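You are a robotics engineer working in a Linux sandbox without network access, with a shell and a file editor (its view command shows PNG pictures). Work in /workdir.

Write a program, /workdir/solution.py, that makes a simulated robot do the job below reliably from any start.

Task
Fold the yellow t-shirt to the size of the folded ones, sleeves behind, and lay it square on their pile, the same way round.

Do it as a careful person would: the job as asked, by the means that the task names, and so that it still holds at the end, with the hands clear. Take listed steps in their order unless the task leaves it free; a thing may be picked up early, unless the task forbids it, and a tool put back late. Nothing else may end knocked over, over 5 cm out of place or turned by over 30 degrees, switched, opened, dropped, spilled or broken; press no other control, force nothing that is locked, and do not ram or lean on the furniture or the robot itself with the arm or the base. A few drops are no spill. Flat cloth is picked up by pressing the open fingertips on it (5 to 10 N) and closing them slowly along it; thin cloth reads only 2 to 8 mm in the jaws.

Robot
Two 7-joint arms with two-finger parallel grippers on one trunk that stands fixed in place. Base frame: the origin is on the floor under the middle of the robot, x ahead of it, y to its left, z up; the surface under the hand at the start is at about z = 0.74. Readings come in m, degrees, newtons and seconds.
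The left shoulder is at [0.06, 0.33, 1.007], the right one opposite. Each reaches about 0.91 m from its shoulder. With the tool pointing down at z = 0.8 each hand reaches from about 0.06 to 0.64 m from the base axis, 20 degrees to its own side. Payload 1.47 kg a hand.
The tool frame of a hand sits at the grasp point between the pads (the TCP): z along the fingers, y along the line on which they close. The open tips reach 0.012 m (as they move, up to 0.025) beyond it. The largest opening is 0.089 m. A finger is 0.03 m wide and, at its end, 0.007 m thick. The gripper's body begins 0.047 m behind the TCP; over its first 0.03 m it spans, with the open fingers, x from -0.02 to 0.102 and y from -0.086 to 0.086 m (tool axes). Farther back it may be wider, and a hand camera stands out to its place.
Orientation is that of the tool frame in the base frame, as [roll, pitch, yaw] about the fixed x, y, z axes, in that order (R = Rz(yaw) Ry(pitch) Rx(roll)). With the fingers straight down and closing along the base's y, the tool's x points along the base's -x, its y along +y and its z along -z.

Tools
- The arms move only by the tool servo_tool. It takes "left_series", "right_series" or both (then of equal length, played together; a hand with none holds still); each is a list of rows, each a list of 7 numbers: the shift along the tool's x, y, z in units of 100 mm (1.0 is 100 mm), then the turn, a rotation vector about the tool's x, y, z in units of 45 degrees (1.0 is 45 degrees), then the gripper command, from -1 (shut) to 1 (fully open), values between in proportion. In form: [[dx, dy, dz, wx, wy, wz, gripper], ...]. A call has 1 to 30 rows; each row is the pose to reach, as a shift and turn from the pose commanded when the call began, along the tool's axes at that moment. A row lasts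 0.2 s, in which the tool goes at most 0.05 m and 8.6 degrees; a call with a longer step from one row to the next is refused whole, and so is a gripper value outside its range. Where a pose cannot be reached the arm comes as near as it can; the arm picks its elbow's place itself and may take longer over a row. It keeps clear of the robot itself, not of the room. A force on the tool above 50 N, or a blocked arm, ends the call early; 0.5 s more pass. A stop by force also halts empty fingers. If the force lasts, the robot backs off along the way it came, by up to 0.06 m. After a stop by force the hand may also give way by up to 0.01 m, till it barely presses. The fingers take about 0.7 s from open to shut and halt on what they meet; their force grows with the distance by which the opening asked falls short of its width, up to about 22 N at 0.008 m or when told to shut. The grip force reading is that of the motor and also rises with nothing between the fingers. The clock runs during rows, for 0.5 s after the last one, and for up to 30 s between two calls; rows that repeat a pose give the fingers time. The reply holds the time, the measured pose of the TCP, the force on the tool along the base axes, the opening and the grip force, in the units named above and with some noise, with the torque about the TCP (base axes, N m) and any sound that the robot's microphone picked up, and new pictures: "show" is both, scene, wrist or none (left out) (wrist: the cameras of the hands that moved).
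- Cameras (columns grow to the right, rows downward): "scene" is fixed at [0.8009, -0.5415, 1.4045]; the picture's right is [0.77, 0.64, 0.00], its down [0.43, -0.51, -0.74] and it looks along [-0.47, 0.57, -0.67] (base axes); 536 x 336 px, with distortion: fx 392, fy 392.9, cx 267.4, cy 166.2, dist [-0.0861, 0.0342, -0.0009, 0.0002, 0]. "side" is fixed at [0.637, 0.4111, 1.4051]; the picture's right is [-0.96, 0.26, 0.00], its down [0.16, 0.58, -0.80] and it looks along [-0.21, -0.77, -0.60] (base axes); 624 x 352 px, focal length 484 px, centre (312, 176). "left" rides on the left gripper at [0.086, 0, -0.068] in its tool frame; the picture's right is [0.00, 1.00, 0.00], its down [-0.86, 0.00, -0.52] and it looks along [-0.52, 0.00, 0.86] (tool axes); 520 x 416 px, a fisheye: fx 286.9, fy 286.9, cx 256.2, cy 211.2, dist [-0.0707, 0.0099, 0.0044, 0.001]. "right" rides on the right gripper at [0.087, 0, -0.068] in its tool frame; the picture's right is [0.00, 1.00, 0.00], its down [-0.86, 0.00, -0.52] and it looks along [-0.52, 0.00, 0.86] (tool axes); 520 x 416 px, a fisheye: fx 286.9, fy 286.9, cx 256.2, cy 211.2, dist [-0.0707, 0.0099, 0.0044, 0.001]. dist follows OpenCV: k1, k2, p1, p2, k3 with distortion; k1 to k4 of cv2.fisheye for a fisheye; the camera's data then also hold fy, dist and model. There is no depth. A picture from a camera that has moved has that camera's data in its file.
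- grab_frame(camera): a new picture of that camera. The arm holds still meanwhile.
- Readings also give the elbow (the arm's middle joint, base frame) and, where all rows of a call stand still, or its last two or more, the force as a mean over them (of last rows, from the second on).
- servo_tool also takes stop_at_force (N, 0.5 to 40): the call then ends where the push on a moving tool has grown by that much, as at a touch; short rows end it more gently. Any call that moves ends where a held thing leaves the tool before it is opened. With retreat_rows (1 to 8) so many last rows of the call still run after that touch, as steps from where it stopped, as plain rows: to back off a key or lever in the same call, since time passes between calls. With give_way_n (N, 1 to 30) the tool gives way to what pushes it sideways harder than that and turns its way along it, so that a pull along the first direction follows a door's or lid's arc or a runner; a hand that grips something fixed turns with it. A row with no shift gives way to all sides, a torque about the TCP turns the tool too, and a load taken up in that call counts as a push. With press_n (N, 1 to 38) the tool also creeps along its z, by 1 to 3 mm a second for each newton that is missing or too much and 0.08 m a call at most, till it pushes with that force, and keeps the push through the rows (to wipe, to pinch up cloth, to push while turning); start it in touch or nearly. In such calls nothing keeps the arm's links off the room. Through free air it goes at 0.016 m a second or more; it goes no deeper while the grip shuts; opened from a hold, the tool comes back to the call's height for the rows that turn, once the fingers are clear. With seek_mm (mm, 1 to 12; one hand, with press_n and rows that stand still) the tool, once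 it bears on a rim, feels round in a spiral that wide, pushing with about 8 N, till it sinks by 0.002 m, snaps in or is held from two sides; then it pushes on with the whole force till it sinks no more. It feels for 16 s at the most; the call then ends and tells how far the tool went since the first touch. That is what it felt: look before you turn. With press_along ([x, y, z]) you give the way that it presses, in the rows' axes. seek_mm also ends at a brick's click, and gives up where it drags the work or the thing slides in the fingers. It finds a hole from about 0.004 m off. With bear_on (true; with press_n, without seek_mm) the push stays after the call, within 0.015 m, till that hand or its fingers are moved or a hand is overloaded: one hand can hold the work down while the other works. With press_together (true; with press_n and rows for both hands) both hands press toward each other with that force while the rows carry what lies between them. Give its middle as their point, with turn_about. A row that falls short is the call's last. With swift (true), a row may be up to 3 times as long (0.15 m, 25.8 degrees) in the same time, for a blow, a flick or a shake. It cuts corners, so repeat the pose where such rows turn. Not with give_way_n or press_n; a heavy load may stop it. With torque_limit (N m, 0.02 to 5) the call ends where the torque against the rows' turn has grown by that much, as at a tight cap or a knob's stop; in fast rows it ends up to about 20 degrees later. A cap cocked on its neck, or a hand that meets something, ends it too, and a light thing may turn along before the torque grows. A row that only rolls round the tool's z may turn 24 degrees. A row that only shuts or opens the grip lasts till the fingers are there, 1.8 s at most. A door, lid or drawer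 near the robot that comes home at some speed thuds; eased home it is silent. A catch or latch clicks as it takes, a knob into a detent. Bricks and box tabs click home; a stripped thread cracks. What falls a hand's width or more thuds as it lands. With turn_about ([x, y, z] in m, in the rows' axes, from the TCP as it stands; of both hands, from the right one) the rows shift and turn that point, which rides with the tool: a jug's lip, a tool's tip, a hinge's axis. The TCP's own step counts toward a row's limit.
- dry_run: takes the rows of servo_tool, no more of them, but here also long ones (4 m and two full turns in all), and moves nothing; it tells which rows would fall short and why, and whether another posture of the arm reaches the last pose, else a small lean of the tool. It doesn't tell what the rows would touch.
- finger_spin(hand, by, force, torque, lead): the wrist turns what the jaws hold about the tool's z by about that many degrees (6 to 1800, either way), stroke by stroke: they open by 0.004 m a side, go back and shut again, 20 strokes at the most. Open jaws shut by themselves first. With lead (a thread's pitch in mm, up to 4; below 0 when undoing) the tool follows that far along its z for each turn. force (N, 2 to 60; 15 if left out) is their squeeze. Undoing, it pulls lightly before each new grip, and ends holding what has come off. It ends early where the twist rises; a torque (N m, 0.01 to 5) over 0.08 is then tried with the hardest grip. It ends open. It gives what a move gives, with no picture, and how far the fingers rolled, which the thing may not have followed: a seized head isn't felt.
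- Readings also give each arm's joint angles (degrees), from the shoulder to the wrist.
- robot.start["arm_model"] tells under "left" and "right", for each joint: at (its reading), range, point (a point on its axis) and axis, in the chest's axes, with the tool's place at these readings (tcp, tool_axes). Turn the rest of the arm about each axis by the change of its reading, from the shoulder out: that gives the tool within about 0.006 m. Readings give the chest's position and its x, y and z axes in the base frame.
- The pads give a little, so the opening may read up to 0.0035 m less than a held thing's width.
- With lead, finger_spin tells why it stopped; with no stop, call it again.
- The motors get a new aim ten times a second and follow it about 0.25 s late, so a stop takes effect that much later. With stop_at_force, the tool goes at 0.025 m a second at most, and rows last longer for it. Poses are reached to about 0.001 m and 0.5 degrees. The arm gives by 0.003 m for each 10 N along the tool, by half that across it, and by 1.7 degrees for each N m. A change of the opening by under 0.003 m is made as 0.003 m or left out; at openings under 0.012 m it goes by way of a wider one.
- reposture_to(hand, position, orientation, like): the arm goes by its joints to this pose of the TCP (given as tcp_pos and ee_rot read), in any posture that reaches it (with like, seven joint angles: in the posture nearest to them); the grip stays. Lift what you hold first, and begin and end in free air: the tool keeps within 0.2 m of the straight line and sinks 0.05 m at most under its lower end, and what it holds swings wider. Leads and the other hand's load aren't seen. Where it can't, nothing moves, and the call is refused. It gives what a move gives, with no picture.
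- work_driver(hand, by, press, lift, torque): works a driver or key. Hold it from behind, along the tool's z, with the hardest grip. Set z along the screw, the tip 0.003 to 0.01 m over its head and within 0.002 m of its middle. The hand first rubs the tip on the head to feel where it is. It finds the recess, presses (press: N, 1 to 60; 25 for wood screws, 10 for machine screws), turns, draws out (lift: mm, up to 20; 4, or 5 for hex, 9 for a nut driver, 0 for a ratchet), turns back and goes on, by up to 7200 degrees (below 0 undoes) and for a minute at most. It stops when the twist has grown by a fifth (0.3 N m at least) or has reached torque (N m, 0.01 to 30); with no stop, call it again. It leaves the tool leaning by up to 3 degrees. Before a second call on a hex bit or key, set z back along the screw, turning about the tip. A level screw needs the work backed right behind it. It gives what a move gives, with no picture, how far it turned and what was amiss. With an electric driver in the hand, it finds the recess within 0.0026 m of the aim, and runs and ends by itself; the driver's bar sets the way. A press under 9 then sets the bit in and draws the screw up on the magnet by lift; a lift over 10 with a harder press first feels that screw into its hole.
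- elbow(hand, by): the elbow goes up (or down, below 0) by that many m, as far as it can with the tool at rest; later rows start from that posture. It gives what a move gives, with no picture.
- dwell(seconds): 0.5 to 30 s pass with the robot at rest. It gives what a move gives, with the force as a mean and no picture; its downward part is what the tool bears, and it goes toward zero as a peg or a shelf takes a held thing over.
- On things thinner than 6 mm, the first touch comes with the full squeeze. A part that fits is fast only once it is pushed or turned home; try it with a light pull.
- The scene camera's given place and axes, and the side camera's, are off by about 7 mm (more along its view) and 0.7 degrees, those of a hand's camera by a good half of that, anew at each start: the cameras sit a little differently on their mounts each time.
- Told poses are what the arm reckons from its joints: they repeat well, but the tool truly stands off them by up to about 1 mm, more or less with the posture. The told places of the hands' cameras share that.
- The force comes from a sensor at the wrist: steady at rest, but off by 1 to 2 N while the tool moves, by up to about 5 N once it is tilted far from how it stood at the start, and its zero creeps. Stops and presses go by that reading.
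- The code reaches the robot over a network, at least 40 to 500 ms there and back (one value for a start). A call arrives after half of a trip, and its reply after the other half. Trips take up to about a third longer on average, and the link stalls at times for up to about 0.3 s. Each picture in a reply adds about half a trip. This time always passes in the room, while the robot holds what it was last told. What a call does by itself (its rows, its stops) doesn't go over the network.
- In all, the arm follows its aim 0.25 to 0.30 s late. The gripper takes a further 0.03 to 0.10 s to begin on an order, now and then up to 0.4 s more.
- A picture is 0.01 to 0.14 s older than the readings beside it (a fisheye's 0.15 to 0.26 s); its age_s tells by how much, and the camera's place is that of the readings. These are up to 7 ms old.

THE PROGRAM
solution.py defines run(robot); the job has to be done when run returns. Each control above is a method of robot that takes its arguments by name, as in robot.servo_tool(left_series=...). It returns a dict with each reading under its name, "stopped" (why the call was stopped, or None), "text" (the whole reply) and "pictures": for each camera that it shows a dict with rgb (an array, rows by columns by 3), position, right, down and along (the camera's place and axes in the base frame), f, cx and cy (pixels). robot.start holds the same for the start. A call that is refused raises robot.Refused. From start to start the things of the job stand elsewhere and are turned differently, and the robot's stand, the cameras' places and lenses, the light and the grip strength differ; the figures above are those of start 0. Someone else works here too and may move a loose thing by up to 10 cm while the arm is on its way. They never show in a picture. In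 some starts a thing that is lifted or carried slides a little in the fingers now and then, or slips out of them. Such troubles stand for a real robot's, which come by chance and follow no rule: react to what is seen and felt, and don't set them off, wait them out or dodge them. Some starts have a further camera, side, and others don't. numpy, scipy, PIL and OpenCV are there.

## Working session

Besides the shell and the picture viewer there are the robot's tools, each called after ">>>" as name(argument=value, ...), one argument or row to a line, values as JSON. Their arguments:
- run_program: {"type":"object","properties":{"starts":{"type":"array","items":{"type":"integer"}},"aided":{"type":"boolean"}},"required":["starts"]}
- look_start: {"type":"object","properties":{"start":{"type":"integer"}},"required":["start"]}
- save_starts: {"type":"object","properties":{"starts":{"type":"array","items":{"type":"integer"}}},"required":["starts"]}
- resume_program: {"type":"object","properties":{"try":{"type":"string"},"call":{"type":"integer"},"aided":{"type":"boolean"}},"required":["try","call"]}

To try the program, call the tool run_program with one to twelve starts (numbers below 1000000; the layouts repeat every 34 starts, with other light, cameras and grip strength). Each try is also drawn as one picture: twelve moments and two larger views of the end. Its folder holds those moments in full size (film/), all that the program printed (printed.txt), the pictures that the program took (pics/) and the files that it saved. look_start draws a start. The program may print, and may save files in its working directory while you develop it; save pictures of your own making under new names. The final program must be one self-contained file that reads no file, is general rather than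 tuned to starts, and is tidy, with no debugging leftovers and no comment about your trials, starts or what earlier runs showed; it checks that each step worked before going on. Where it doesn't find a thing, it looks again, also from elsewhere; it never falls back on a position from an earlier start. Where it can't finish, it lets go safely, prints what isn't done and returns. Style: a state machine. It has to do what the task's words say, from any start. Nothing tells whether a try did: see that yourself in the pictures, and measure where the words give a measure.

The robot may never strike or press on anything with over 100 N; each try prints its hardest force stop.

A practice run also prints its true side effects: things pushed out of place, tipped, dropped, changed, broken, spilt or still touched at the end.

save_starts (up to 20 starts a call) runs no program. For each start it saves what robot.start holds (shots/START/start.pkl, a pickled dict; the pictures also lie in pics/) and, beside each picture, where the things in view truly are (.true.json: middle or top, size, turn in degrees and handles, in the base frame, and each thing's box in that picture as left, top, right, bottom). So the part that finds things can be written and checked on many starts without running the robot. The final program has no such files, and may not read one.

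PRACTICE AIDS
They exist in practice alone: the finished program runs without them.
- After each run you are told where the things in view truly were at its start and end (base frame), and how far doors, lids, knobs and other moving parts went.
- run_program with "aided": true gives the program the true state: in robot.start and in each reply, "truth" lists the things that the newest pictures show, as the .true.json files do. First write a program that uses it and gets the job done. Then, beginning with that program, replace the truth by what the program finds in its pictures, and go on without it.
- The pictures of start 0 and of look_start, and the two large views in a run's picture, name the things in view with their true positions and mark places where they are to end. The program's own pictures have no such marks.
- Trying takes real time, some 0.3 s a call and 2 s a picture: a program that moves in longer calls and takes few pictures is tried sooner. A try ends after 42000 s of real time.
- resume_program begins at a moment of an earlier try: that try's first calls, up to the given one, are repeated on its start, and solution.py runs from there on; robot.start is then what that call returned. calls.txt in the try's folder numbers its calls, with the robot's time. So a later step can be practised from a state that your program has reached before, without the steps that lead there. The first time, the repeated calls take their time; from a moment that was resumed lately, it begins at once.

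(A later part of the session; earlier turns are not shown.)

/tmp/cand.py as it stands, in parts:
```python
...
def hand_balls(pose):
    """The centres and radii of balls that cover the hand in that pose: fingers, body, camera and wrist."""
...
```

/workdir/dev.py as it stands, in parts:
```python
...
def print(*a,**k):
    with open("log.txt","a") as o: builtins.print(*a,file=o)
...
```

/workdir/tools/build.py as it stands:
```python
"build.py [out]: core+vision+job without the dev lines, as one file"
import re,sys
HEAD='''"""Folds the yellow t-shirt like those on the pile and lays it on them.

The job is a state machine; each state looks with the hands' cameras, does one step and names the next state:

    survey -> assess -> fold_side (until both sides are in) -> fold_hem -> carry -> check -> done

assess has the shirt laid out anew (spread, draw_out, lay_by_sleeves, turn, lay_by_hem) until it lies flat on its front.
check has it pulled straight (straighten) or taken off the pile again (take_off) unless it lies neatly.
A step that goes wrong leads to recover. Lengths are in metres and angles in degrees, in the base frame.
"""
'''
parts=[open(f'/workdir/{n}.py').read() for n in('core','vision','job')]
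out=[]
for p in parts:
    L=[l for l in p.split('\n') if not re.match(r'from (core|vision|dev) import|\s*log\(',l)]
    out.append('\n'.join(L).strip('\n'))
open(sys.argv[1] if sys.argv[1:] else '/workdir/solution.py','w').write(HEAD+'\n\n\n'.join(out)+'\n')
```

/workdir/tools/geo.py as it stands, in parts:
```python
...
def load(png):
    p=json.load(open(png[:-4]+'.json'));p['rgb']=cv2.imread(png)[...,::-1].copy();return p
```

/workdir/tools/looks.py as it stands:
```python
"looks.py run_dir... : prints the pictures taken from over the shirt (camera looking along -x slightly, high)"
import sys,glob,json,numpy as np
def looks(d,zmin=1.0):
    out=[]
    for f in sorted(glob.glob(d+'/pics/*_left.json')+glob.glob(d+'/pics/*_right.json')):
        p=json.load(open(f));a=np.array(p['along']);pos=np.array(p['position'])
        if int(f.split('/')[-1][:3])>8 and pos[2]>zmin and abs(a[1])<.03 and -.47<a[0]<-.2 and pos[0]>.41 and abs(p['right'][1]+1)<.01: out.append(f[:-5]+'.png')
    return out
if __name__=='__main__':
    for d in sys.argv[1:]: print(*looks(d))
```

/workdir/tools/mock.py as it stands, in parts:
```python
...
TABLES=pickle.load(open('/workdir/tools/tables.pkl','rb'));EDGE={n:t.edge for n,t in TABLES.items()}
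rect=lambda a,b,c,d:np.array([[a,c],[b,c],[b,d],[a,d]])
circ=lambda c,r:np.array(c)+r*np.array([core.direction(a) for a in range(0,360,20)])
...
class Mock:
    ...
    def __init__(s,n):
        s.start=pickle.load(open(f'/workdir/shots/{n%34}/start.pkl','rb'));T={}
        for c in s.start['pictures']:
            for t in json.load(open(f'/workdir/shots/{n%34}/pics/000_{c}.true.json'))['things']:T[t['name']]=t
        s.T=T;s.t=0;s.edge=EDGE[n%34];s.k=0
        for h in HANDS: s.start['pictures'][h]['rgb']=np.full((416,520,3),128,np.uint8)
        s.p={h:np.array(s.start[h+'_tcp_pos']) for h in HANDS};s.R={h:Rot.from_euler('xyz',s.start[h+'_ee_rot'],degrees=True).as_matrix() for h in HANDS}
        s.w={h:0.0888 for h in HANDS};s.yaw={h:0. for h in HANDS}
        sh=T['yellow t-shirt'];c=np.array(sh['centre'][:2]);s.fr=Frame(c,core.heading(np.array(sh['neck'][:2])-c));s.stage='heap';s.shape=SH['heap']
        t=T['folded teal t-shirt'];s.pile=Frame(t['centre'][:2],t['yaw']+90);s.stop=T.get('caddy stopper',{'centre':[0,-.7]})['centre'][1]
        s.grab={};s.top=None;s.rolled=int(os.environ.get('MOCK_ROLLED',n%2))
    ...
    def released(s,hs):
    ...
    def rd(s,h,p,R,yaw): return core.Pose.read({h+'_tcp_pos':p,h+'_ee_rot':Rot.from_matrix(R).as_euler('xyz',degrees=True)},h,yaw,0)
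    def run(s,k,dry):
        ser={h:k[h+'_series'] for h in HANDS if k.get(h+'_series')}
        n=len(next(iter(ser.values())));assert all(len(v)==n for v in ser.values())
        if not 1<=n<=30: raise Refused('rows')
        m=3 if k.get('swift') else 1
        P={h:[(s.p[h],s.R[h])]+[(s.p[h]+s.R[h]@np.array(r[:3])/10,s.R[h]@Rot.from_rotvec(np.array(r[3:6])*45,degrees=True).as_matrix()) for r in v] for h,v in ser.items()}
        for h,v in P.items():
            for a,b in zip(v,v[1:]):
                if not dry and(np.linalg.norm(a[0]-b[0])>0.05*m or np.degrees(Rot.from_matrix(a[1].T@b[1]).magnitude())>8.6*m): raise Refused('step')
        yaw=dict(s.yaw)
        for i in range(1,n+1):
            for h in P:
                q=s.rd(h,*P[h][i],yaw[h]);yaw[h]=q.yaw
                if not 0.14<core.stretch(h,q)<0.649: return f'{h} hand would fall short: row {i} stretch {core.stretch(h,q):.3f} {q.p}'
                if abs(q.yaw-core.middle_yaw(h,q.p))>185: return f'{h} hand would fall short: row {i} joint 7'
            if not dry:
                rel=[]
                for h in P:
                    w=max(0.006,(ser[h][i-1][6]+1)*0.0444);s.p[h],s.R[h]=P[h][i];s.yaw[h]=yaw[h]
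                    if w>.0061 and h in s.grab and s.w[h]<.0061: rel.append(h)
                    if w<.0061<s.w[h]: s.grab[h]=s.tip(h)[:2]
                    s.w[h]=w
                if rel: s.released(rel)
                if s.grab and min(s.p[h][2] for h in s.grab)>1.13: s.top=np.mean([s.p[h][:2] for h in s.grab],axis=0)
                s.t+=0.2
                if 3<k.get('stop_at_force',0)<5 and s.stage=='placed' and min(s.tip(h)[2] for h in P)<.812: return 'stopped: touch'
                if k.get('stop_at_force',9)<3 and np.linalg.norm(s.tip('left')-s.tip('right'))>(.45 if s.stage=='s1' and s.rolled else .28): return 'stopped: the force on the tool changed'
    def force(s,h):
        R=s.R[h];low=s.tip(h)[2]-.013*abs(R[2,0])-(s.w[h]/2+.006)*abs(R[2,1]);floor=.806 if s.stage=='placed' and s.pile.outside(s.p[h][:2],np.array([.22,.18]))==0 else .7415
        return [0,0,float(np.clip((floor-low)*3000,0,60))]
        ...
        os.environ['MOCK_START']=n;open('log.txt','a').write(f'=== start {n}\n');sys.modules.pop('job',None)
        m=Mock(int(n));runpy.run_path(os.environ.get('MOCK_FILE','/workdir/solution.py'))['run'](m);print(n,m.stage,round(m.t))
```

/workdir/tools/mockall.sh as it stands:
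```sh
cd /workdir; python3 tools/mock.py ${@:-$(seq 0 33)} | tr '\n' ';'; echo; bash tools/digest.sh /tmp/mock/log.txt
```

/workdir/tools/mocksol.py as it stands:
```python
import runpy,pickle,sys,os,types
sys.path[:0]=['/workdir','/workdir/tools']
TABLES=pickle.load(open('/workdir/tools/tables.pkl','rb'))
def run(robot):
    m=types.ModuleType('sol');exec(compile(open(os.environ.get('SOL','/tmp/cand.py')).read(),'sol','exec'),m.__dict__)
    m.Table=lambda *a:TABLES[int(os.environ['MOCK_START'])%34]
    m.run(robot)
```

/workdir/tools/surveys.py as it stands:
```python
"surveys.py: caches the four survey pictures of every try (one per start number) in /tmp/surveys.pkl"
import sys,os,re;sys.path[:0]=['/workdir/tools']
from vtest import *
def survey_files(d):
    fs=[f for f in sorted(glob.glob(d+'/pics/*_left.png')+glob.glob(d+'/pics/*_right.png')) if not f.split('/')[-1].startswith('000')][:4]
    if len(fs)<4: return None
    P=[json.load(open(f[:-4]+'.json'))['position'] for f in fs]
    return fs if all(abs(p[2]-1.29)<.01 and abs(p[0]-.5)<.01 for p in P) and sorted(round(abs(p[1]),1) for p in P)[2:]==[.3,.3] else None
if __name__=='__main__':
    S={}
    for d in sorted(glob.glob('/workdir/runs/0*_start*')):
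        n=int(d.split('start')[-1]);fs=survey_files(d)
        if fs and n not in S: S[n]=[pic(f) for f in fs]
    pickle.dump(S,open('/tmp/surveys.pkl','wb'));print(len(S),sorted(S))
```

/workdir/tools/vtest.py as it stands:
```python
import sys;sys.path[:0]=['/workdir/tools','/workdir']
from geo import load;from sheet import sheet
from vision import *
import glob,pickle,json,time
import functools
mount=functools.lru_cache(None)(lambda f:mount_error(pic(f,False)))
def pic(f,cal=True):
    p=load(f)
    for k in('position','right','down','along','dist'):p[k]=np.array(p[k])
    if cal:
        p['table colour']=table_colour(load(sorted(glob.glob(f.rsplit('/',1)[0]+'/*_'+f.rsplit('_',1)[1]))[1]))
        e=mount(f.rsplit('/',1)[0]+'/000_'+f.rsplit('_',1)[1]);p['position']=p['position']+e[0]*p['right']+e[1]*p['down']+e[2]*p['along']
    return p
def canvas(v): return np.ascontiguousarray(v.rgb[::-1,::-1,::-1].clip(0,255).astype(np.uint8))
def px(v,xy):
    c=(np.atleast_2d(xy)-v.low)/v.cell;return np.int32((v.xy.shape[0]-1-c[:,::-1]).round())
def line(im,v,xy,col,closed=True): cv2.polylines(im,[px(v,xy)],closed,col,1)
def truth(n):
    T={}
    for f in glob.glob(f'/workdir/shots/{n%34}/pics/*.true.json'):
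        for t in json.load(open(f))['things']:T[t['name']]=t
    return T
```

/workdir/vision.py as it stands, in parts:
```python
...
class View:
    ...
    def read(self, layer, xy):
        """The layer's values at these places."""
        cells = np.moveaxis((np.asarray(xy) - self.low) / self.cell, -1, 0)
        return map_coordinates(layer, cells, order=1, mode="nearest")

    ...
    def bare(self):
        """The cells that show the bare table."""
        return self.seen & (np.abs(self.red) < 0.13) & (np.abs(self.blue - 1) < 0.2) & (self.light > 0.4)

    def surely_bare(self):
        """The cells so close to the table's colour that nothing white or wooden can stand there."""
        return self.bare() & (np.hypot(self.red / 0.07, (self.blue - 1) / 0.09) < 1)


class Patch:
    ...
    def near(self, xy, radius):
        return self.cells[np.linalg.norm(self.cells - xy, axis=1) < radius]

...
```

```bash
cd /workdir && python3 - <<'E'
s=open('vision.py').read()
old='return self.bare() & (np.hypot(self.red / 0.07, (self.blue - 1) / 0.09) < 1)'
assert old in s
s=s.replace(old,'return self.bare() & (np.abs(self.red - 0.02) < 0.08) & (np.abs(self.blue - 0.99) < 0.09)')
open('vision.py','w').write(s)
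s=open('tools/mock.py').read()
s=s.replace("""                if rel: s.released(rel)
""","""                for h in P: s.audit(h,P[h][i-1],P[h][i])
                if rel: s.released(rel)
""")
s=s.replace("""    def force(s,h):
""","""    def audit(s,h,a,b):
        import job
        x0,y0=STANDS[s.n%34]
        for f in(.25,.5,.75,1):
            q=s.rd(h,a[0]+f*(b[0]-a[0]),a[1] if f<.5 else b[1],s.yaw[h]);q.width=s.w[h];c,r=job.hand_balls(q)
            if (c[:,1]-r).min()>y0+.12: continue
            x,z=c[:,0]-x0,c[:,2]-.74;prof=np.vstack([np.linspace((0,0),(.145,.3),60),np.linspace((.145,.3),(.2,0),60)])
            d2=np.linalg.norm(np.c_[x,z][:,None]-prof,axis=2).min(1)*~((z<2.07*x)&(z<(.2-x)*5.45))
            D={'stand':(np.hypot(d2,np.maximum(c[:,1]-y0,0))-r).min()}
            for name,p,rad,top in[('stopper',(x0-.22,y0-.204),.022,.02),('jug',(x0-.324,y0-.281),.04,.07),('tongs',(x0-.11,y0-.2),.01,.016),('cup',(x0-.215,y0-.284),.025,.04)]:
                D[name]=(np.hypot(np.maximum(np.linalg.norm(c[:,:2]-p,axis=1)-rad,0),np.maximum(z-top,0))-r).min()
            for k,d in D.items():
                if d<s.near.get(k,(9,))[0]:
                    fr=sys._getframe();names=[]
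                    while fr: names.append(fr.f_code.co_name);fr=fr.f_back
                    s.near[k]=(round(float(d),3),h[0],'/'.join(n for n in names[::-1] if n not in('<module>','run','audit','servo_tool','move','go'))) 
    def force(s,h):
""")
s=s.replace("s.T=T;s.t=0;","s.n=n;s.near={};s.T=T;s.t=0;")
s=s.replace("rect=lambda","STANDS=pickle.load(open('/workdir/tools/stands.pkl','rb'))\nrect=lambda",1)
s=s.replace("print(n,m.stage,round(m.t))","print(n,m.stage,round(m.t),{k:v for k,v in m.near.items() if v[0]<.05})")
open('tools/mock.py','w').write(s)
s=open('tools/mocksol.py').read()
s=s.replace("TABLES=pickle.load(open('/workdir/tools/tables.pkl','rb'))","TABLES=pickle.load(open(os.environ.get('TABLES','/workdir/tools/tables.pkl'),'rb'))").replace("TABLES[int(os.environ['MOCK_START'])%34]","TABLES.get(int(os.environ['MOCK_START'])) or TABLES[int(os.environ['MOCK_START'])%34]")
open('tools/mocksol.py','w').write(s)
E
python3 /tmp/ev8.py | cut -c1-150; python3 tools/build.py /tmp/cand.py; SOL=/tmp/cand.py TABLES=/workdir/tools/tables_old.pkl MOCK_FILE=/workdir/tools/mocksol.py python3 tools/mock.py 1004 18
```

```text
L0 0 edge 0.368 0.372 | [ 0.77 -0.11] 200 room 0.226 pile 0.111 | [ 0.77 -0.11] 200 room 0.226 pile 0.111
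L0 34 edge 0.368 0.372 | [ 0.77 -0.11] 200 room 0.226 pile 0.111 | [ 0.77 -0.11] 200 room 0.226 pile 0.111
L0 68 edge 0.368 0.372 | [ 0.77 -0.11] 200 room 0.226 pile 0.111 | [ 0.77 -0.11] 200 room 0.226 pile 0.111
L0 170 edge 0.368 0.372 | [ 0.77 -0.1 ] 200 room 0.235 pile 0.102 | [ 0.77 -0.1 ] 200 room 0.235 pile 0.101
L0 204 edge 0.364 0.368 | [ 0.77 -0.11] 200 room 0.225 pile 0.111 | [ 0.77 -0.11] 200 room 0.226 pile 0.111
L0 1020 edge 0.368 0.372 | [ 0.77 -0.11] 200 room 0.226 pile 0.111 | [ 0.77 -0.11] 200 room 0.226 pile 0.111
L0 1054 edge 0.368 0.372 | [ 0.77 -0.1 ] 200 room 0.235 pile 0.102 | [ 0.77 -0.1 ] 200 room 0.235 pile 0.101
L1 1 edge 0.220 0.224 | [ 0.71 -0.17] 180 room 0.130 pile 0.081 | [ 0.71 -0.17] 180 room 0.130 pile 0.081
L1 1021 edge 0.220 0.224 | [ 0.71 -0.17] 180 room 0.130 pile 0.081 | [ 0.71 -0.17] 180 room 0.130 pile 0.081
L2 2 edge 0.320 0.324 | [ 0.76 -0.14] 200 room 0.221 pile 0.087 | [ 0.76 -0.14] 200 room 0.221 pile 0.087
L2 70 edge 0.324 0.328 | [ 0.76 -0.14] 200 room 0.221 pile 0.087 | [ 0.76 -0.14] 200 room 0.221 pile 0.087
L2 1022 edge 0.316 0.320 | [ 0.76 -0.14] 200 room 0.221 pile 0.087 | [ 0.76 -0.14] 200 room 0.221 pile 0.087
L3 37 edge 0.220 0.220 | [ 0.73 -0.08] 180 room 0.120 pile 0.137 | [ 0.73 -0.07] 180 room 0.130 pile 0.127
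L3 1023 edge 0.220 0.224 | [ 0.73 -0.08] 180 room 0.120 pile 0.137 | [ 0.73 -0.08] 180 room 0.120 pile 0.137
L6 6 edge 0.364 0.368 | [ 0.77 -0.05] 190 room 0.101 pile 0.109 | [ 0.77 -0.04] 185 room 0.112 pile 0.092
L6 40 edge 0.368 0.372 | [ 0.77 -0.06] 190 room 0.091 pile 0.119 | [ 0.77 -0.05] 190 room 0.101 pile 0.109
L7 7 edge 0.272 0.276 | [ 0.71 -0.16] 180 room 0.090 pile 0.066 | [ 0.71 -0.16] 180 room 0.090 pile 0.066
L7 41 edge 0.272 0.272 | [ 0.71 -0.16] 180 room 0.090 pile 0.066 | [ 0.72 -0.15] 180 room 0.100 pile 0.054
L8 178 edge 0.220 0.224 | [ 0.69 -0.2 ] 180 room 0.150 pile 0.082 | [ 0.69 -0.2 ] 180 room 0.150 pile 0.082
L9 9 edge 0.368 0.372 | [ 0.77 -0.06] 190 room 0.091 pile 0.106 | [ 0.77 -0.05] 190 room 0.101 pile 0.095
L10 10 edge 0.272 0.276 | [ 0.71 -0.16] 180 room 0.190 pile 0.082 | [ 0.71 -0.16] 180 room 0.190 pile 0.082
L11 11 edge 0.220 0.220 | [ 0.73 -0.1 ] 180 room 0.100 pile 0.214 | [ 0.73 -0.09] 180 room 0.110 pile 0.205
L13 47 edge 0.316 0.320 | [ 0.75 -0.1 ] 185 room 0.099 pile 0.170 | [ 0.76 -0.07] 185 room 0.128 pile 0.139
L13 183 edge 0.316 0.320 | [ 0.75 -0.09] 185 room 0.109 pile 0.159 | [ 0.76 -0.08] 185 room 0.118 pile 0.149
L13 217 edge 0.320 0.324 | [ 0.76 -0.09] 190 room 0.103 pile 0.161 | [ 0.77 -0.08] 190 room 0.113 pile 0.151
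L14 14 edge 0.216 0.220 | [ 0.73 -0.08] 180 room 0.120 pile 0.072 | [ 0.73 -0.08] 180 room 0.120 pile 0.072
L14 184 edge 0.216 0.220 | [ 0.73 -0.09] 180 room 0.110 pile 0.082 | [ 0.73 -0.08] 180 room 0.120 pile 0.072
L14 1000 edge 0.224 0.224 | [ 0.73 -0.09] 180 room 0.110 pile 0.082 | [ 0.73 -0.08] 180 room 0.120 pile 0.072
L15 15 edge 0.220 0.224 | [ 0.73 -0.1 ] 180 room 0.100 pile 0.082 | [ 0.73 -0.09] 180 room 0.110 pile 0.073
L15 1001 edge 0.220 0.224 | [ 0.73 -0.09] 180 room 0.110 pile 0.073 | [ 0.73 -0.09] 180 room 0.110 pile 0.073
L16 186 edge 0.268 0.272 | [ 0.72 -0.17] 190 room 0.121 pile 0.085 | [ 0.72 -0.17] 190 room 0.121 pile 0.085
L16 1002 edge 0.272 0.276 | [ 0.72 -0.17] 190 room 0.121 pile 0.085 | [ 0.73 -0.17] 190 room 0.121 pile 0.085
L17 187 edge 0.220 0.220 | [0.73 0.02] 190 room 0.102 pile 0.091 | [0.73 0.03] 190 room 0.112 pile 0.081
L17 1003 edge 0.220 0.224 | [0.73 0.02] 190 room 0.102 pile 0.091 | [0.73 0.03] 190 room 0.112 pile 0.081
L18 18 edge 0.220 0.224 | [0.73 0.02] 185 room 0.112 pile 0.080 | [0.73 0.02] 185 room 0.112 pile 0.080
L18 52 edge 0.220 0.220 | [0.73 0.01] 185 room 0.102 pile 0.089 | [0.73 0.02] 185 room 0.112 pile 0.080
L18 1004 edge 0.216 0.220 | [ 0.71 -0.13] 170 room 0.000 pile 0.125 | [0.73 0.02] 185 room 0.112 pile 0.080
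L19 19 edge 0.364 0.368 | [ 0.77 -0.08] 195 room 0.166 pile 0.189 | [ 0.77 -0.08] 195 room 0.166 pile 0.189
L19 1005 edge 0.364 0.368 | [ 0.77 -0.08] 195 room 0.166 pile 0.189 | [ 0.77 -0.08] 195 room 0.166 pile 0.189
L22 22 edge 0.220 0.224 | [ 0.73 -0.13] 180 room 0.120 pile 0.072 | [ 0.73 -0.11] 185 room 0.132 pile 0.081
L22 1008 edge 0.216 0.220 | [ 0.72 -0.14] 180 room 0.110 pile 0.082 | [ 0.73 -0.13] 180 room 0.120 pile 0.072
L24 24 edge 0.368 0.372 | [ 0.77 -0.08] 195 room 0.214 pile 0.106 | [ 0.77 -0.08] 195 room 0.214 pile 0.106
L25 25 edge 0.364 0.368 | [ 0.77 -0.06] 190 room 0.091 pile 0.164 | [ 0.78 -0.03] 185 room 0.121 pile 0.129
L25 195 edge 0.368 0.372 | [ 0.77 -0.06] 190 room 0.091 pile 0.164 | [ 0.77 -0.03] 185 room 0.121 pile 0.129
L26 60 edge 0.320 0.324 | [ 0.72 -0.2 ] 200 room 0.140 pile 0.095 | [ 0.73 -0.19] 200 room 0.148 pile 0.084
L26 94 edge 0.320 0.324 | [ 0.72 -0.2 ] 200 room 0.140 pile 0.095 | [ 0.73 -0.19] 200 room 0.148 pile 0.084
L26 1012 edge 0.324 0.328 | [ 0.73 -0.19] 200 room 0.148 pile 0.084 | [ 0.73 -0.19] 200 room 0.148 pile 0.084
L27 27 edge 0.368 0.372 | [ 0.77 -0.1 ] 200 room 0.141 pile 0.085 | [ 0.77 -0.1 ] 200 room 0.141 pile 0.085
L27 61 edge 0.368 0.372 | [ 0.77 -0.1 ] 200 room 0.141 pile 0.085 | [ 0.77 -0.1 ] 200 room 0.141 pile 0.085
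L27 95 edge 0.364 0.368 | [ 0.77 -0.1 ] 200 room 0.141 pile 0.086 | [ 0.77 -0.1 ] 200 room 0.141 pile 0.085
L27 1013 edge 0.372 0.376 | [ 0.77 -0.1 ] 200 room 0.141 pile 0.085 | [ 0.77 -0.1 ] 200 room 0.141 pile 0.085
L28 28 edge 0.268 0.272 | [ 0.72 -0.15] 180 room 0.200 pile 0.084 | [ 0.72 -0.15] 180 room 0.200 pile 0.084
L28 1014 edge 0.268 0.272 | [ 0.72 -0.15] 180 room 0.200 pile 0.084 | [ 0.72 -0.15] 180 room 0.200 pile 0.084
L29 29 edge 0.268 0.272 | [ 0.72 -0.19] 195 room 0.095 pile 0.080 | [ 0.73 -0.17] 200 room 0.104 pile 0.087
L29 1015 edge 0.272 0.272 | [ 0.72 -0.19] 195 room 0.095 pile 0.080 | [ 0.73 -0.17] 200 room 0.104 pile 0.087
L30 98 edge 0.320 0.324 | [ 0.71 -0.22] 200 room 0.173 pile 0.070 | [ 0.71 -0.22] 200 room 0.173 pile 0.070
L30 200 edge 0.320 0.324 | [ 0.71 -0.22] 200 room 0.173 pile 0.070 | [ 0.71 -0.22] 200 room 0.173 pile 0.070
L30 1016 edge 0.324 0.328 | [ 0.71 -0.22] 200 room 0.173 pile 0.070 | [ 0.71 -0.22] 200 room 0.173 pile 0.070
L31 65 edge 0.216 0.220 | [ 0.69 -0.2 ] 180 room 0.200 pile 0.075 | [ 0.69 -0.2 ] 180 room 0.200 pile 0.075
L31 1017 edge 0.224 0.228 | [ 0.69 -0.2 ] 180 room 0.200 pile 0.075 | [ 0.69 -0.2 ] 180 room 0.200 pile 0.075
L32 32 edge 0.272 0.276 | [0.74 0.07] 180 room 0.120 pile 0.116 | [0.74 0.08] 180 room 0.130 pile 0.105
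L32 100 edge 0.276 0.276 | [0.74 0.07] 180 room 0.120 pile 0.114 | [0.74 0.08] 180 room 0.130 pile 0.105
L32 134 edge 0.268 0.272 | [ 0.7  -0.14] 170 room 0.010 pile 0.249 | [0.74 0.07] 180 room 0.120 pile 0.116
L32 202 edge 0.272 0.272 | [0.74 0.06] 180 room 0.110 pile 0.125 | [0.74 0.07] 180 room 0.120 pile 0.116
L32 236 edge 0.272 0.272 | [0.74 0.07] 180 room 0.120 pile 0.116 | [0.74 0.08] 180 room 0.130 pile 0.107
L32 270 edge 0.272 0.272 | [0.74 0.06] 180 room 0.110 pile 0.125 | [0.74 0.07] 180 room 0.120 pile 0.116
L32 304 edge 0.272 0.276 | [0.74 0.06] 180 room 0.110 pile 0.125 | [0.74 0.07] 180 room 0.120 pile 0.114
L32 338 edge 0.272 0.276 | [0.74 0.06] 180 room 0.110 pile 0.125 | [0.74 0.07] 180 room 0.120 pile 0.114
L32 372 edge 0.272 0.276 | [ 0.7  -0.12] 165 room 0.020 pile 0.198 | [0.74 0.07] 180 room 0.120 pile 0.114
L32 406 edge 0.272 0.272 | [0.74 0.07] 180 room 0.120 pile 0.116 | [0.74 0.08] 180 room 0.130 pile 0.107
L32 440 edge 0.268 0.272 | [0.73 0.06] 180 room 0.110 pile 0.127 | [0.74 0.07] 180 room 0.120 pile 0.116
L32 508 edge 0.272 0.272 | [ 0.7  -0.12] 165 room 0.020 pile 0.198 | [0.74 0.07] 180 room 0.120 pile 0.116
L32 1018 edge 0.276 0.280 | [0.74 0.07] 180 room 0.120 pile 0.114 | [0.75 0.08] 180 room 0.130 pile 0.104
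L32 1052 edge 0.268 0.268 | [0.73 0.06] 180 room 0.110 pile 0.127 | [0.73 0.07] 180 room 0.120 pile 0.118
L33 33 edge 0.320 0.324 | [0.78 0.01] 180 room 0.110 pile 0.098 | [0.77 0.02] 180 room 0.120 pile 0.091
L33 67 edge 0.324 0.328 | [0.77 0.02] 180 room 0.120 pile 0.091 | [0.77 0.02] 180 room 0.120 pile 0.091
L33 101 edge 0.320 0.324 | [0.78 0.01] 180 room 0.110 pile 0.098 | [0.77 0.02] 180 room 0.120 pile 0.091
L33 203 edge 0.324 0.324 | [0.78 0.01] 180 room 0.110 pile 0.098 | [0.77 0.02] 180 room 0.120 pile 0.091
L33 237 edge 0.320 0.324 | [ 0.75 -0.08] 180 room 0.020 pile 0.190 | [0.77 0.02] 180 room 0.120 pile 0.091
L33 1019 edge 0.316 0.320 | [0.77 0.02] 180 room 0.120 pile 0.091 | [0.77 0.02] 180 room 0.120 pile 0.091
L33 1053 edge 0.320 0.320 | [0.78 0.01] 180 room 0.110 pile 0.098 | [0.77 0.02] 180 room 0.120 pile 0.091
The shirt lies folded on the pile, 0.227 by 0.190 m.
1004 placed 162 {'stand': (-0.027, 'r', 'lay_by_hem/lay_from_hem/hang_and_lay/let_go')}
The shirt lies folded on the pile, 0.226 by 0.190 m.
18 placed 160 {'stand': (0.022, 'r', 'fold_side/fold/take_up/pinch/travel')}
```

```bash
cd /workdir && cat > tools/mock2.sh <<'E'
# mock2.sh SOL TABLES starts... : mock on two cores
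cd /workdir; export SOL=$1 TABLES=$2 MOCK_FILE=/workdir/tools/mocksol.py; shift 2; A=();B=();i=0
for n in "$@"; do ((i++%2)) && A+=($n) || B+=($n); done
python3 tools/mock.py ${A[@]} > /tmp/m0.txt 2>&1 & python3 tools/mock.py ${B[@]} > /tmp/m1.txt 2>&1; wait
cat /tmp/m0.txt /tmp/m1.txt | grep -v "lies folded" | cut -c1-330
E
time bash tools/mock2.sh /tmp/cand.py /workdir/tools/tables_new.pkl 0 1 2 37 4 5 6 7 8 9 10 11 12 47 14 15 16 17 18 19 20 55 22 23 24 25 26 27 28 29 30 31 32 33 1004 134 237 1007 1003 40 41 195
```

```text
1 placed 183 {'stand': (0.032, 'r', 'lay_by_hem/lay_from_hem/hang_and_lay/let_go')}
37 placed 182 {'stand': (0.033, 'r', 'lay_by_hem/lay_from_hem/hang_and_lay/let_go')}
5 placed 180 {'stand': (0.032, 'r', 'lay_by_hem/lay_from_hem/hang_and_lay/let_go')}
7 placed 179 {'stand': (0.024, 'r', 'lay_by_hem/lay_from_hem/hang_and_lay/let_go')}
9 placed 183 {'stand': (0.038, 'r', 'lay_by_hem/lay_from_hem/hang_and_lay/let_go')}
11 placed 180 {'stand': (0.012, 'r', 'lay_by_hem/lay_from_hem/hang_and_lay')}
47 placed 181 {'stand': (0.038, 'r', 'lay_by_hem/lay_from_hem/hang_and_lay/let_go')}
15 placed 181 {'stand': (0.02, 'r', 'lay_by_hem/lay_from_hem/hang_and_lay')}
17 placed 181 {'stand': (0.015, 'r', 'lay_by_hem/lay_from_hem/hang_and_lay')}
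lay_by_sleeves: the arms cannot take the shirt up by these corners
19 placed 164 {}
55 placed 182 {'stand': (0.022, 'r', 'lay_by_hem/lay_from_hem/hang_and_lay/let_go')}
23 placed 181 {'stand': (0.021, 'r', 'lay_by_hem/lay_from_hem/hang_and_lay/let_go')}
25 placed 181 {}
27 placed 192 {'stand': (0.027, 'r', 'turn/lay_from_hem/hang_and_lay/take_up/pinch')}
29 placed 193 {'stand': (0.027, 'r', 'turn/lay_from_hem/hang_and_lay/take_up/pinch')}
31 placed 183 {}
33 placed 182 {'stand': (0.037, 'r', 'lay_by_hem/lay_from_hem/hang_and_lay/let_go')}
134 placed 160 {'stand': (0.027, 'r', 'lay_by_hem/lay_from_hem/hang_and_lay/let_go')}
1007 placed 182 {'stand': (0.022, 'r', 'lay_by_hem/lay_from_hem/hang_and_lay/let_go')}
40 placed 158 {'stand': (0.038, 'r', 'lay_by_hem/lay_from_hem/hang_and_lay/let_go')}
195 placed 181 {}
0 placed 170 {}
2 placed 170 {}
4 placed 168 {}
6 placed 157 {}
8 placed 159 {}
10 placed 158 {}
12 placed 159 {}
lay_by_sleeves: the arms cannot take the shirt up by these corners
14 placed 161 {'stand': (0.023, 'r', 'lay_by_hem/lay_from_hem/hang_and_lay/let_go')}
16 placed 163 {'stand': (0.032, 'r', 'lay_by_hem/lay_from_hem/hang_and_lay/let_go')}
18 placed 160 {'stand': (0.023, 'r', 'fold_side/fold/take_up/pinch/travel')}
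20 placed 158 {}
22 placed 156 {'stand': (0.04, 'r', 'lay_by_hem/lay_from_hem/hang_and_lay')}
24 placed 164 {}
26 placed 170 {}
28 placed 155 {}
30 placed 171 {}
32 placed 157 {'stand': (0.034, 'r', 'lay_by_hem/lay_from_hem/hang_and_lay/let_go')}
1004 placed 159 {'stand': (0.019, 'r', 'lay_by_hem/lay_from_hem/hang_and_lay')}
237 placed 182 {'stand': (0.037, 'r', 'lay_by_hem/lay_from_hem/hang_and_lay/let_go')}
1003 placed 181 {'stand': (0.015, 'r', 'lay_by_hem/lay_from_hem/hang_and_lay')}
41 placed 179 {'stand': (0.023, 'r', 'lay_by_hem/lay_from_hem/hang_and_lay/let_go')}
real	2m5.124s
user	3m56.024s
sys	0m7.846s
```

```bash
cd /workdir && python3 - <<'E'
s=open('vision.py').read()
s=s.replace('"""The cells so close to the table\'s colour that nothing white or wooden can stand there."""','"""The cells that match the table closely; white and pale things do not."""')
open('vision.py','w').write(s)
E
python3 tools/build.py && diff old/solution_033.py solution.py; cp solution.py old/solution_034.py; cp vision.py old/vision_034.py; bash tools/mock2.sh /workdir/solution.py /workdir/tools/tables_new.pkl 23 24
```

```text
385a386,389
>     def surely_bare(self):
>         """The cells that match the table closely; white and pale things do not."""
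>         return self.bare() & (np.abs(self.red - 0.02) < 0.08) & (np.abs(self.blue - 0.99) < 0.09)
> 
548c552
<         free = np.any([view.bare() for view in views], axis=0)
---
>         free = np.any([view.surely_bare() for view in views], axis=0)
24 placed 164 {}
23 placed 181 {'stand': (0.021, 'r', 'lay_by_hem/lay_from_hem/hang_and_lay/let_go')}
```

>>> run_program(
  starts=[1009,1010,1011,1024,1025,1026,1027,1028,1029,1030,1031,1032],
)

```text
start 1009: the program ran to its end; ended at 263 s after 116 calls; force stops 0; side effects: none; picture: runs/034_start1009/film.png
truly, at the start (base frame, m): yellow t-shirt middle [0.497, 0.008, 0.766], its own corners (two of the hem, then the upper outer ends) [[0.512, -0.004, 0.741], [0.495, 0.061, 0.741], [0.484, 0.102, 0.745], [0.54, -0.081, 0.741]], the middle of its top edge [0.528, 0.118, 0.741], 24% lying open; folded teal t-shirt middle [0.555, 0.325, 0.792], turned -64.0 degrees; folded cream t-shirt middle [0.554, 0.32, 0.771], turned -63.0 degrees; folded blue t-shirt middle [0.562, 0.318, 0.75], turned -66.0 degrees
truly, at the end (base frame, m): yellow t-shirt middle [0.548, 0.313, 0.819], its own corners (two of the hem, then the upper outer ends) [[0.628, 0.385, 0.814], [0.657, 0.335, 0.808], [0.567, 0.306, 0.811], [0.532, 0.328, 0.824]], the middle of its top edge [0.648, 0.355, 0.808], 24% lying open; porcelain jug middle [0.376, -0.587, 0.774], turned -130.0 degrees; small tea caddy middle [0.37, -0.675, 0.77], turned -90.0 degrees; caddy stopper middle [0.48, -0.51, 0.75], turned -90.0 degrees; small tea cup middle [0.485, -0.59, 0.758], turned -90.0 degrees
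The shirt lies folded on the pile, 0.228 by 0.173 m.

start 1010: the program ran to its end; ended at 278 s after 107 calls; force stops 0; side effects: none; picture: runs/034_start1010/film.png
truly, at the start (base frame, m): yellow t-shirt middle [0.637, -0.161, 0.766], its own corners (two of the hem, then the upper outer ends) [[0.656, -0.164, 0.741], [0.611, -0.115, 0.741], [0.583, -0.083, 0.745], [0.716, -0.221, 0.741]], the middle of its top edge [0.615, -0.049, 0.741], 24% lying open; folded teal t-shirt middle [0.635, 0.262, 0.792], turned -70.0 degrees; folded cream t-shirt middle [0.634, 0.26, 0.771], turned -69.0 degrees; folded blue t-shirt middle [0.642, 0.258, 0.75], turned -72.0 degrees
truly, at the end (base frame, m): yellow t-shirt middle [0.619, 0.257, 0.821], its own corners (two of the hem, then the upper outer ends) [[0.702, 0.325, 0.809], [0.713, 0.226, 0.814], [0.62, 0.32, 0.818], [0.666, 0.239, 0.839]], the middle of its top edge [0.724, 0.29, 0.815], 24% lying open
The shirt lies folded on the pile, 0.231 by 0.178 m.

start 1011: the program ran to its end; ended at 257 s after 133 calls; force stops 0; side effects: none; picture: runs/034_start1011/film.png
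truly, at the start (base frame, m): yellow t-shirt middle [0.612, -0.017, 0.766], its own corners (two of the hem, then the upper outer ends) [[0.63, -0.022, 0.741], [0.593, 0.033, 0.741], [0.569, 0.068, 0.745], [0.683, -0.086, 0.741]], the middle of its top edge [0.604, 0.098, 0.741], 24% lying open; folded teal t-shirt middle [0.612, 0.379, 0.792], turned -112.0 degrees; folded cream t-shirt middle [0.609, 0.38, 0.771], turned -111.0 degrees; folded blue t-shirt middle [0.612, 0.375, 0.75], turned -114.0 degrees
truly, at the end (base frame, m): yellow t-shirt middle [0.591, 0.389, 0.82], its own corners (two of the hem, then the upper outer ends) [[0.708, 0.385, 0.811], [0.642, 0.295, 0.808], [0.634, 0.381, 0.81], [0.583, 0.381, 0.829]], the middle of its top edge [0.701, 0.355, 0.804], 25% lying open; porcelain jug middle [0.476, -0.587, 0.774], turned -130.0 degrees
The shirt lies folded on the pile, 0.230 by 0.186 m.

start 1024: the program ran to its end; ended at 283 s after 110 calls; force stops 0; side effects: none; picture: runs/034_start1024/film.png
truly, at the start (base frame, m): yellow t-shirt middle [0.656, -0.154, 0.766], its own corners (two of the hem, then the upper outer ends) [[0.673, -0.162, 0.741], [0.641, -0.103, 0.741], [0.62, -0.066, 0.745], [0.72, -0.23, 0.741]], the middle of its top edge [0.659, -0.039, 0.741], 24% lying open; folded teal t-shirt middle [0.563, 0.226, 0.792], turned -111.0 degrees; folded cream t-shirt middle [0.56, 0.226, 0.771], turned -110.0 degrees; folded blue t-shirt middle [0.564, 0.22, 0.75], turned -112.0 degrees
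truly, at the end (base frame, m): yellow t-shirt middle [0.544, 0.234, 0.818], its own corners (two of the hem, then the upper outer ends) [[0.66, 0.221, 0.807], [0.625, 0.169, 0.808], [0.54, 0.308, 0.814], [0.543, 0.194, 0.826]], the middle of its top edge [0.648, 0.194, 0.805], 24% lying open
The shirt lies folded on the pile, 0.229 by 0.172 m.

start 1025: the program ran to its end; ended at 239 s after 91 calls; force stops 0; side effects: none; picture: runs/034_start1025/film.png
truly, at the start (base frame, m): yellow t-shirt middle [0.615, -0.118, 0.766], its own corners (two of the hem, then the upper outer ends) [[0.631, -0.128, 0.741], [0.608, -0.065, 0.741], [0.593, -0.026, 0.745], [0.667, -0.202, 0.741]], the middle of its top edge [0.635, -0.005, 0.741], 24% lying open; folded teal t-shirt middle [0.48, 0.294, 0.792], turned -81.0 degrees; folded cream t-shirt middle [0.48, 0.299, 0.771], turned -80.0 degrees; folded blue t-shirt middle [0.488, 0.294, 0.75], turned -83.0 degrees
truly, at the end (base frame, m): yellow t-shirt middle [0.468, 0.289, 0.82], its own corners (two of the hem, then the upper outer ends) [[0.565, 0.339, 0.812], [0.566, 0.286, 0.804], [0.476, 0.275, 0.808], [0.457, 0.292, 0.822]], the middle of its top edge [0.586, 0.305, 0.804], 25% lying open; porcelain jug middle [0.376, -0.687, 0.774], turned -130.0 degrees; caddy stopper middle [0.48, -0.61, 0.75], turned -90.0 degrees; folded teal t-shirt middle [0.48, 0.294, 0.792], turned -81.0 degrees
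The shirt lies folded on the pile, 0.236 by 0.176 m.

start 1026: the program ran to its end; ended at 468 s after 201 calls; force stops 0; side effects: none; picture: runs/034_start1026/film.png
truly, at the start (base frame, m): yellow t-shirt middle [0.614, -0.045, 0.766], its own corners (two of the hem, then the upper outer ends) [[0.63, -0.056, 0.741], [0.611, 0.008, 0.741], [0.598, 0.048, 0.745], [0.66, -0.133, 0.741]], the middle of its top edge [0.642, 0.066, 0.741], 24% lying open; folded teal t-shirt middle [0.58, 0.321, 0.792], turned -105.0 degrees; folded cream t-shirt middle [0.577, 0.316, 0.771], turned -104.0 degrees; folded blue t-shirt middle [0.582, 0.311, 0.75], turned -107.0 degrees
truly, at the end (base frame, m): yellow t-shirt middle [0.575, 0.324, 0.817], its own corners (two of the hem, then the upper outer ends) [[0.698, 0.348, 0.809], [0.655, 0.276, 0.809], [0.634, 0.341, 0.815], [0.623, 0.259, 0.829]], the middle of its top edge [0.682, 0.317, 0.806], 26% lying open; porcelain jug middle [0.476, -0.587, 0.774], turned -130.0 degrees
lay_by_sleeves: the shirt slipped from the fingers
The shirt lies folded on the pile, 0.231 by 0.198 m.

start 1027: the program ran to its end; ended at 246 s after 99 calls; force stops 0; side effects: none; picture: runs/034_start1027/film.png
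truly, at the start (base frame, m): yellow t-shirt middle [0.615, -0.16, 0.766], its own corners (two of the hem, then the upper outer ends) [[0.634, -0.164, 0.741], [0.592, -0.112, 0.741], [0.566, -0.079, 0.745], [0.691, -0.224, 0.741]], the middle of its top edge [0.599, -0.046, 0.741], 24% lying open; folded teal t-shirt middle [0.595, 0.185, 0.792], turned -93.0 degrees; folded cream t-shirt middle [0.594, 0.183, 0.771], turned -92.0 degrees; folded blue t-shirt middle [0.599, 0.175, 0.75], turned -95.0 degrees
truly, at the end (base frame, m): yellow t-shirt middle [0.581, 0.183, 0.819], its own corners (two of the hem, then the upper outer ends) [[0.69, 0.231, 0.808], [0.668, 0.166, 0.822], [0.599, 0.171, 0.813], [0.599, 0.191, 0.823]], the middle of its top edge [0.699, 0.17, 0.809], 25% lying open; porcelain jug middle [0.376, -0.687, 0.774], turned -130.0 degrees
The shirt lies folded on the pile, 0.232 by 0.172 m.

start 1028: the program ran to its end; ended at 334 s after 118 calls; force stops 0; side effects: none; picture: runs/034_start1028/film.png
truly, at the start (base frame, m): yellow t-shirt middle [0.475, -0.199, 0.766], its own corners (two of the hem, then the upper outer ends) [[0.494, -0.204, 0.741], [0.453, -0.151, 0.741], [0.427, -0.117, 0.745], [0.55, -0.264, 0.741]], the middle of its top edge [0.461, -0.085, 0.741], 24% lying open; folded teal t-shirt middle [0.485, 0.18, 0.792], turned -106.0 degrees; folded cream t-shirt middle [0.483, 0.176, 0.771], turned -105.0 degrees; folded blue t-shirt middle [0.487, 0.171, 0.75], turned -108.0 degrees; caddy stopper middle [0.43, -0.71, 0.75], turned -90.0 degrees
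truly, at the end (base frame, m): yellow t-shirt middle [0.474, 0.179, 0.817], its own corners (two of the hem, then the upper outer ends) [[0.588, 0.185, 0.814], [0.57, 0.116, 0.807], [0.486, 0.16, 0.811], [0.496, 0.122, 0.819]], the middle of its top edge [0.582, 0.144, 0.806], 25% lying open
fold_hem: a hand did not arrive
The shirt lies folded on the pile, 0.233 by 0.182 m.

start 1029: the program ran to its end; ended at 286 s after 127 calls; force stops 0; side effects: none; picture: runs/034_start1029/film.png
truly, at the start (base frame, m): yellow t-shirt middle [0.611, -0.02, 0.766], its own corners (two of the hem, then the upper outer ends) [[0.63, -0.024, 0.741], [0.588, 0.028, 0.741], [0.562, 0.061, 0.745], [0.687, -0.084, 0.741]], the middle of its top edge [0.595, 0.094, 0.741], 24% lying open; folded teal t-shirt middle [0.566, 0.305, 0.792], turned -105.0 degrees; folded cream t-shirt middle [0.563, 0.3, 0.771], turned -104.0 degrees; folded blue t-shirt middle [0.568, 0.295, 0.75], turned -106.0 degrees
truly, at the end (base frame, m): yellow t-shirt middle [0.562, 0.302, 0.816], its own corners (two of the hem, then the upper outer ends) [[0.666, 0.297, 0.808], [0.65, 0.247, 0.813], [0.592, 0.286, 0.808], [0.572, 0.253, 0.815]], the middle of its top edge [0.671, 0.272, 0.804], 25% lying open; porcelain jug middle [0.476, -0.587, 0.774], turned -130.0 degrees
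The shirt lies folded on the pile, 0.236 by 0.188 m.

start 1030: the program ran to its end; ended at 249 s after 103 calls; force stops 0; side effects: none; picture: runs/034_start1030/film.png
truly, at the start (base frame, m): yellow t-shirt middle [0.513, -0.234, 0.766], its own corners (two of the hem, then the upper outer ends) [[0.53, -0.242, 0.741], [0.498, -0.183, 0.741], [0.478, -0.146, 0.745], [0.576, -0.31, 0.741]], the middle of its top edge [0.517, -0.119, 0.741], 24% lying open; folded teal t-shirt middle [0.502, 0.267, 0.792], turned -59.0 degrees; folded cream t-shirt middle [0.5, 0.262, 0.771], turned -58.0 degrees; folded blue t-shirt middle [0.509, 0.26, 0.75], turned -61.0 degrees
truly, at the end (base frame, m): yellow t-shirt middle [0.494, 0.254, 0.817], its own corners (two of the hem, then the upper outer ends) [[0.565, 0.343, 0.807], [0.586, 0.294, 0.811], [0.514, 0.237, 0.812], [0.49, 0.269, 0.821]], the middle of its top edge [0.594, 0.301, 0.805], 26% lying open
The shirt lies folded on the pile, 0.231 by 0.181 m.

start 1031: the program ran to its end; ended at 266 s after 112 calls; force stops 0; side effects: none; picture: runs/034_start1031/film.png
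truly, at the start (base frame, m): yellow t-shirt middle [0.549, -0.008, 0.766], its own corners (two of the hem, then the upper outer ends) [[0.563, -0.021, 0.741], [0.555, 0.046, 0.741], [0.549, 0.087, 0.745], [0.581, -0.101, 0.741]], the middle of its top edge [0.594, 0.098, 0.741], 24% lying open; folded teal t-shirt middle [0.52, 0.418, 0.792], turned -117.0 degrees; folded cream t-shirt middle [0.517, 0.423, 0.771], turned -115.0 degrees; folded blue t-shirt middle [0.52, 0.415, 0.75], turned -118.0 degrees
truly, at the end (base frame, m): yellow t-shirt middle [0.513, 0.42, 0.817], its own corners (two of the hem, then the upper outer ends) [[0.619, 0.399, 0.807], [0.585, 0.353, 0.807], [0.526, 0.387, 0.811], [0.528, 0.419, 0.822]], the middle of its top edge [0.617, 0.376, 0.804], 25% lying open; porcelain jug middle [0.326, -0.637, 0.774], turned -130.0 degrees; caddy stopper middle [0.43, -0.56, 0.75], turned -90.0 degrees; folded teal t-shirt middle [0.52, 0.418, 0.792], turned -117.0 degrees; small tea caddy middle [0.32, -0.725, 0.77], turned -90.0 degrees; small tea cup middle [0.435, -0.64, 0.758], turned -90.0 degrees; folded cream t-shirt middle [0.517, 0.423, 0.771], turned -115.0 degrees
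The shirt lies folded on the pile, 0.232 by 0.183 m.

start 1032: the program ran to its end; ended at 228 s after 92 calls; force stops 0; side effects: none; picture: runs/034_start1032/film.png
truly, at the start (base frame, m): yellow t-shirt middle [0.647, -0.102, 0.766], its own corners (two of the hem, then the upper outer ends) [[0.663, -0.111, 0.741], [0.638, -0.049, 0.741], [0.622, -0.01, 0.745], [0.701, -0.185, 0.741]], the middle of its top edge [0.664, 0.012, 0.741], 24% lying open; folded teal t-shirt middle [0.541, 0.306, 0.792], turned -99.0 degrees; folded cream t-shirt middle [0.54, 0.3, 0.771], turned -98.0 degrees; folded blue t-shirt middle [0.544, 0.292, 0.75], turned -101.0 degrees
truly, at the end (base frame, m): yellow t-shirt middle [0.528, 0.304, 0.817], its own corners (two of the hem, then the upper outer ends) [[0.644, 0.351, 0.81], [0.625, 0.264, 0.806], [0.524, 0.289, 0.814], [0.54, 0.256, 0.822]], the middle of its top edge [0.645, 0.277, 0.806], 27% lying open; porcelain jug middle [0.426, -0.687, 0.774], turned -130.0 degrees
The shirt lies folded on the pile, 0.230 by 0.198 m.
```

```bash
cd /workdir && python3 tools/fin.py v/f034.png 4 034 1009 1010 1011 1024 1025 1026 1027 1028 1029 1030 1031 1032
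```

```text
1009/146_l L 23 near/right [ 0 -1] far/left [  0 -18] sz,ed,sq,col,jut [0.69, 0.74, 0.1, 0.27, 0.28]
1010/137_l L 24 near/right [-1  4] far/left [-1 -8] sz,ed,sq,col,jut [0.52, 0.34, 0.33, 0.12, 0.44]
1011/161_l L 25 near/right [-11   2] far/left [-14  -3] sz,ed,sq,col,jut [0.28, 0.56, 0.41, 0.17, 0.5]
1024/140_l L 4 near/right [-5 16] far/left [-6 -1] sz,ed,sq,col,jut [0.74, 0.65, 0.2, 0.26, 0.32]
1025/118_l L 5 near/right [3 4] far/left [  9 -10] sz,ed,sq,col,jut [0.58, 0.41, 0.01, 0.22, 0.22]
1026/239_l L 6 near/right [ 0 11] far/left [ 0 20] sz,ed,sq,col,jut [0.26, 0.82, 0.74, 0.26, 0.74]
1027/126_l L 7 near/right [-1  7] far/left [ 4 -9] sz,ed,sq,col,jut [0.73, 0.38, 0.26, 0.27, 0.24]
1028/150_l L 8 near/right [0 4] far/left [ 4 -4] sz,ed,sq,col,jut [0.32, 0.19, 0.21, 0.16, 0.69]
1029/158_l L 9 near/right [8 1] far/left [ 9 -3] sz,ed,sq,col,jut [0.19, 0.4, 0.04, 0.26, 0.81]
1030/133_l L 10 near/right [-2 -4] far/left [ -3 -14] sz,ed,sq,col,jut [0.42, 0.57, 0.1, 0.09, 0.41]
1031/142_l L 11 near/right [2 1] far/left [ 3 -4] sz,ed,sq,col,jut [0.24, 0.18, 0.01, 0.2, 0.63]
1032/118_l L 12 near/right [1 0] far/left [2 9] sz,ed,sq,col,jut [0.37, 0.38, 0.21, 0.65, 0.83]
```

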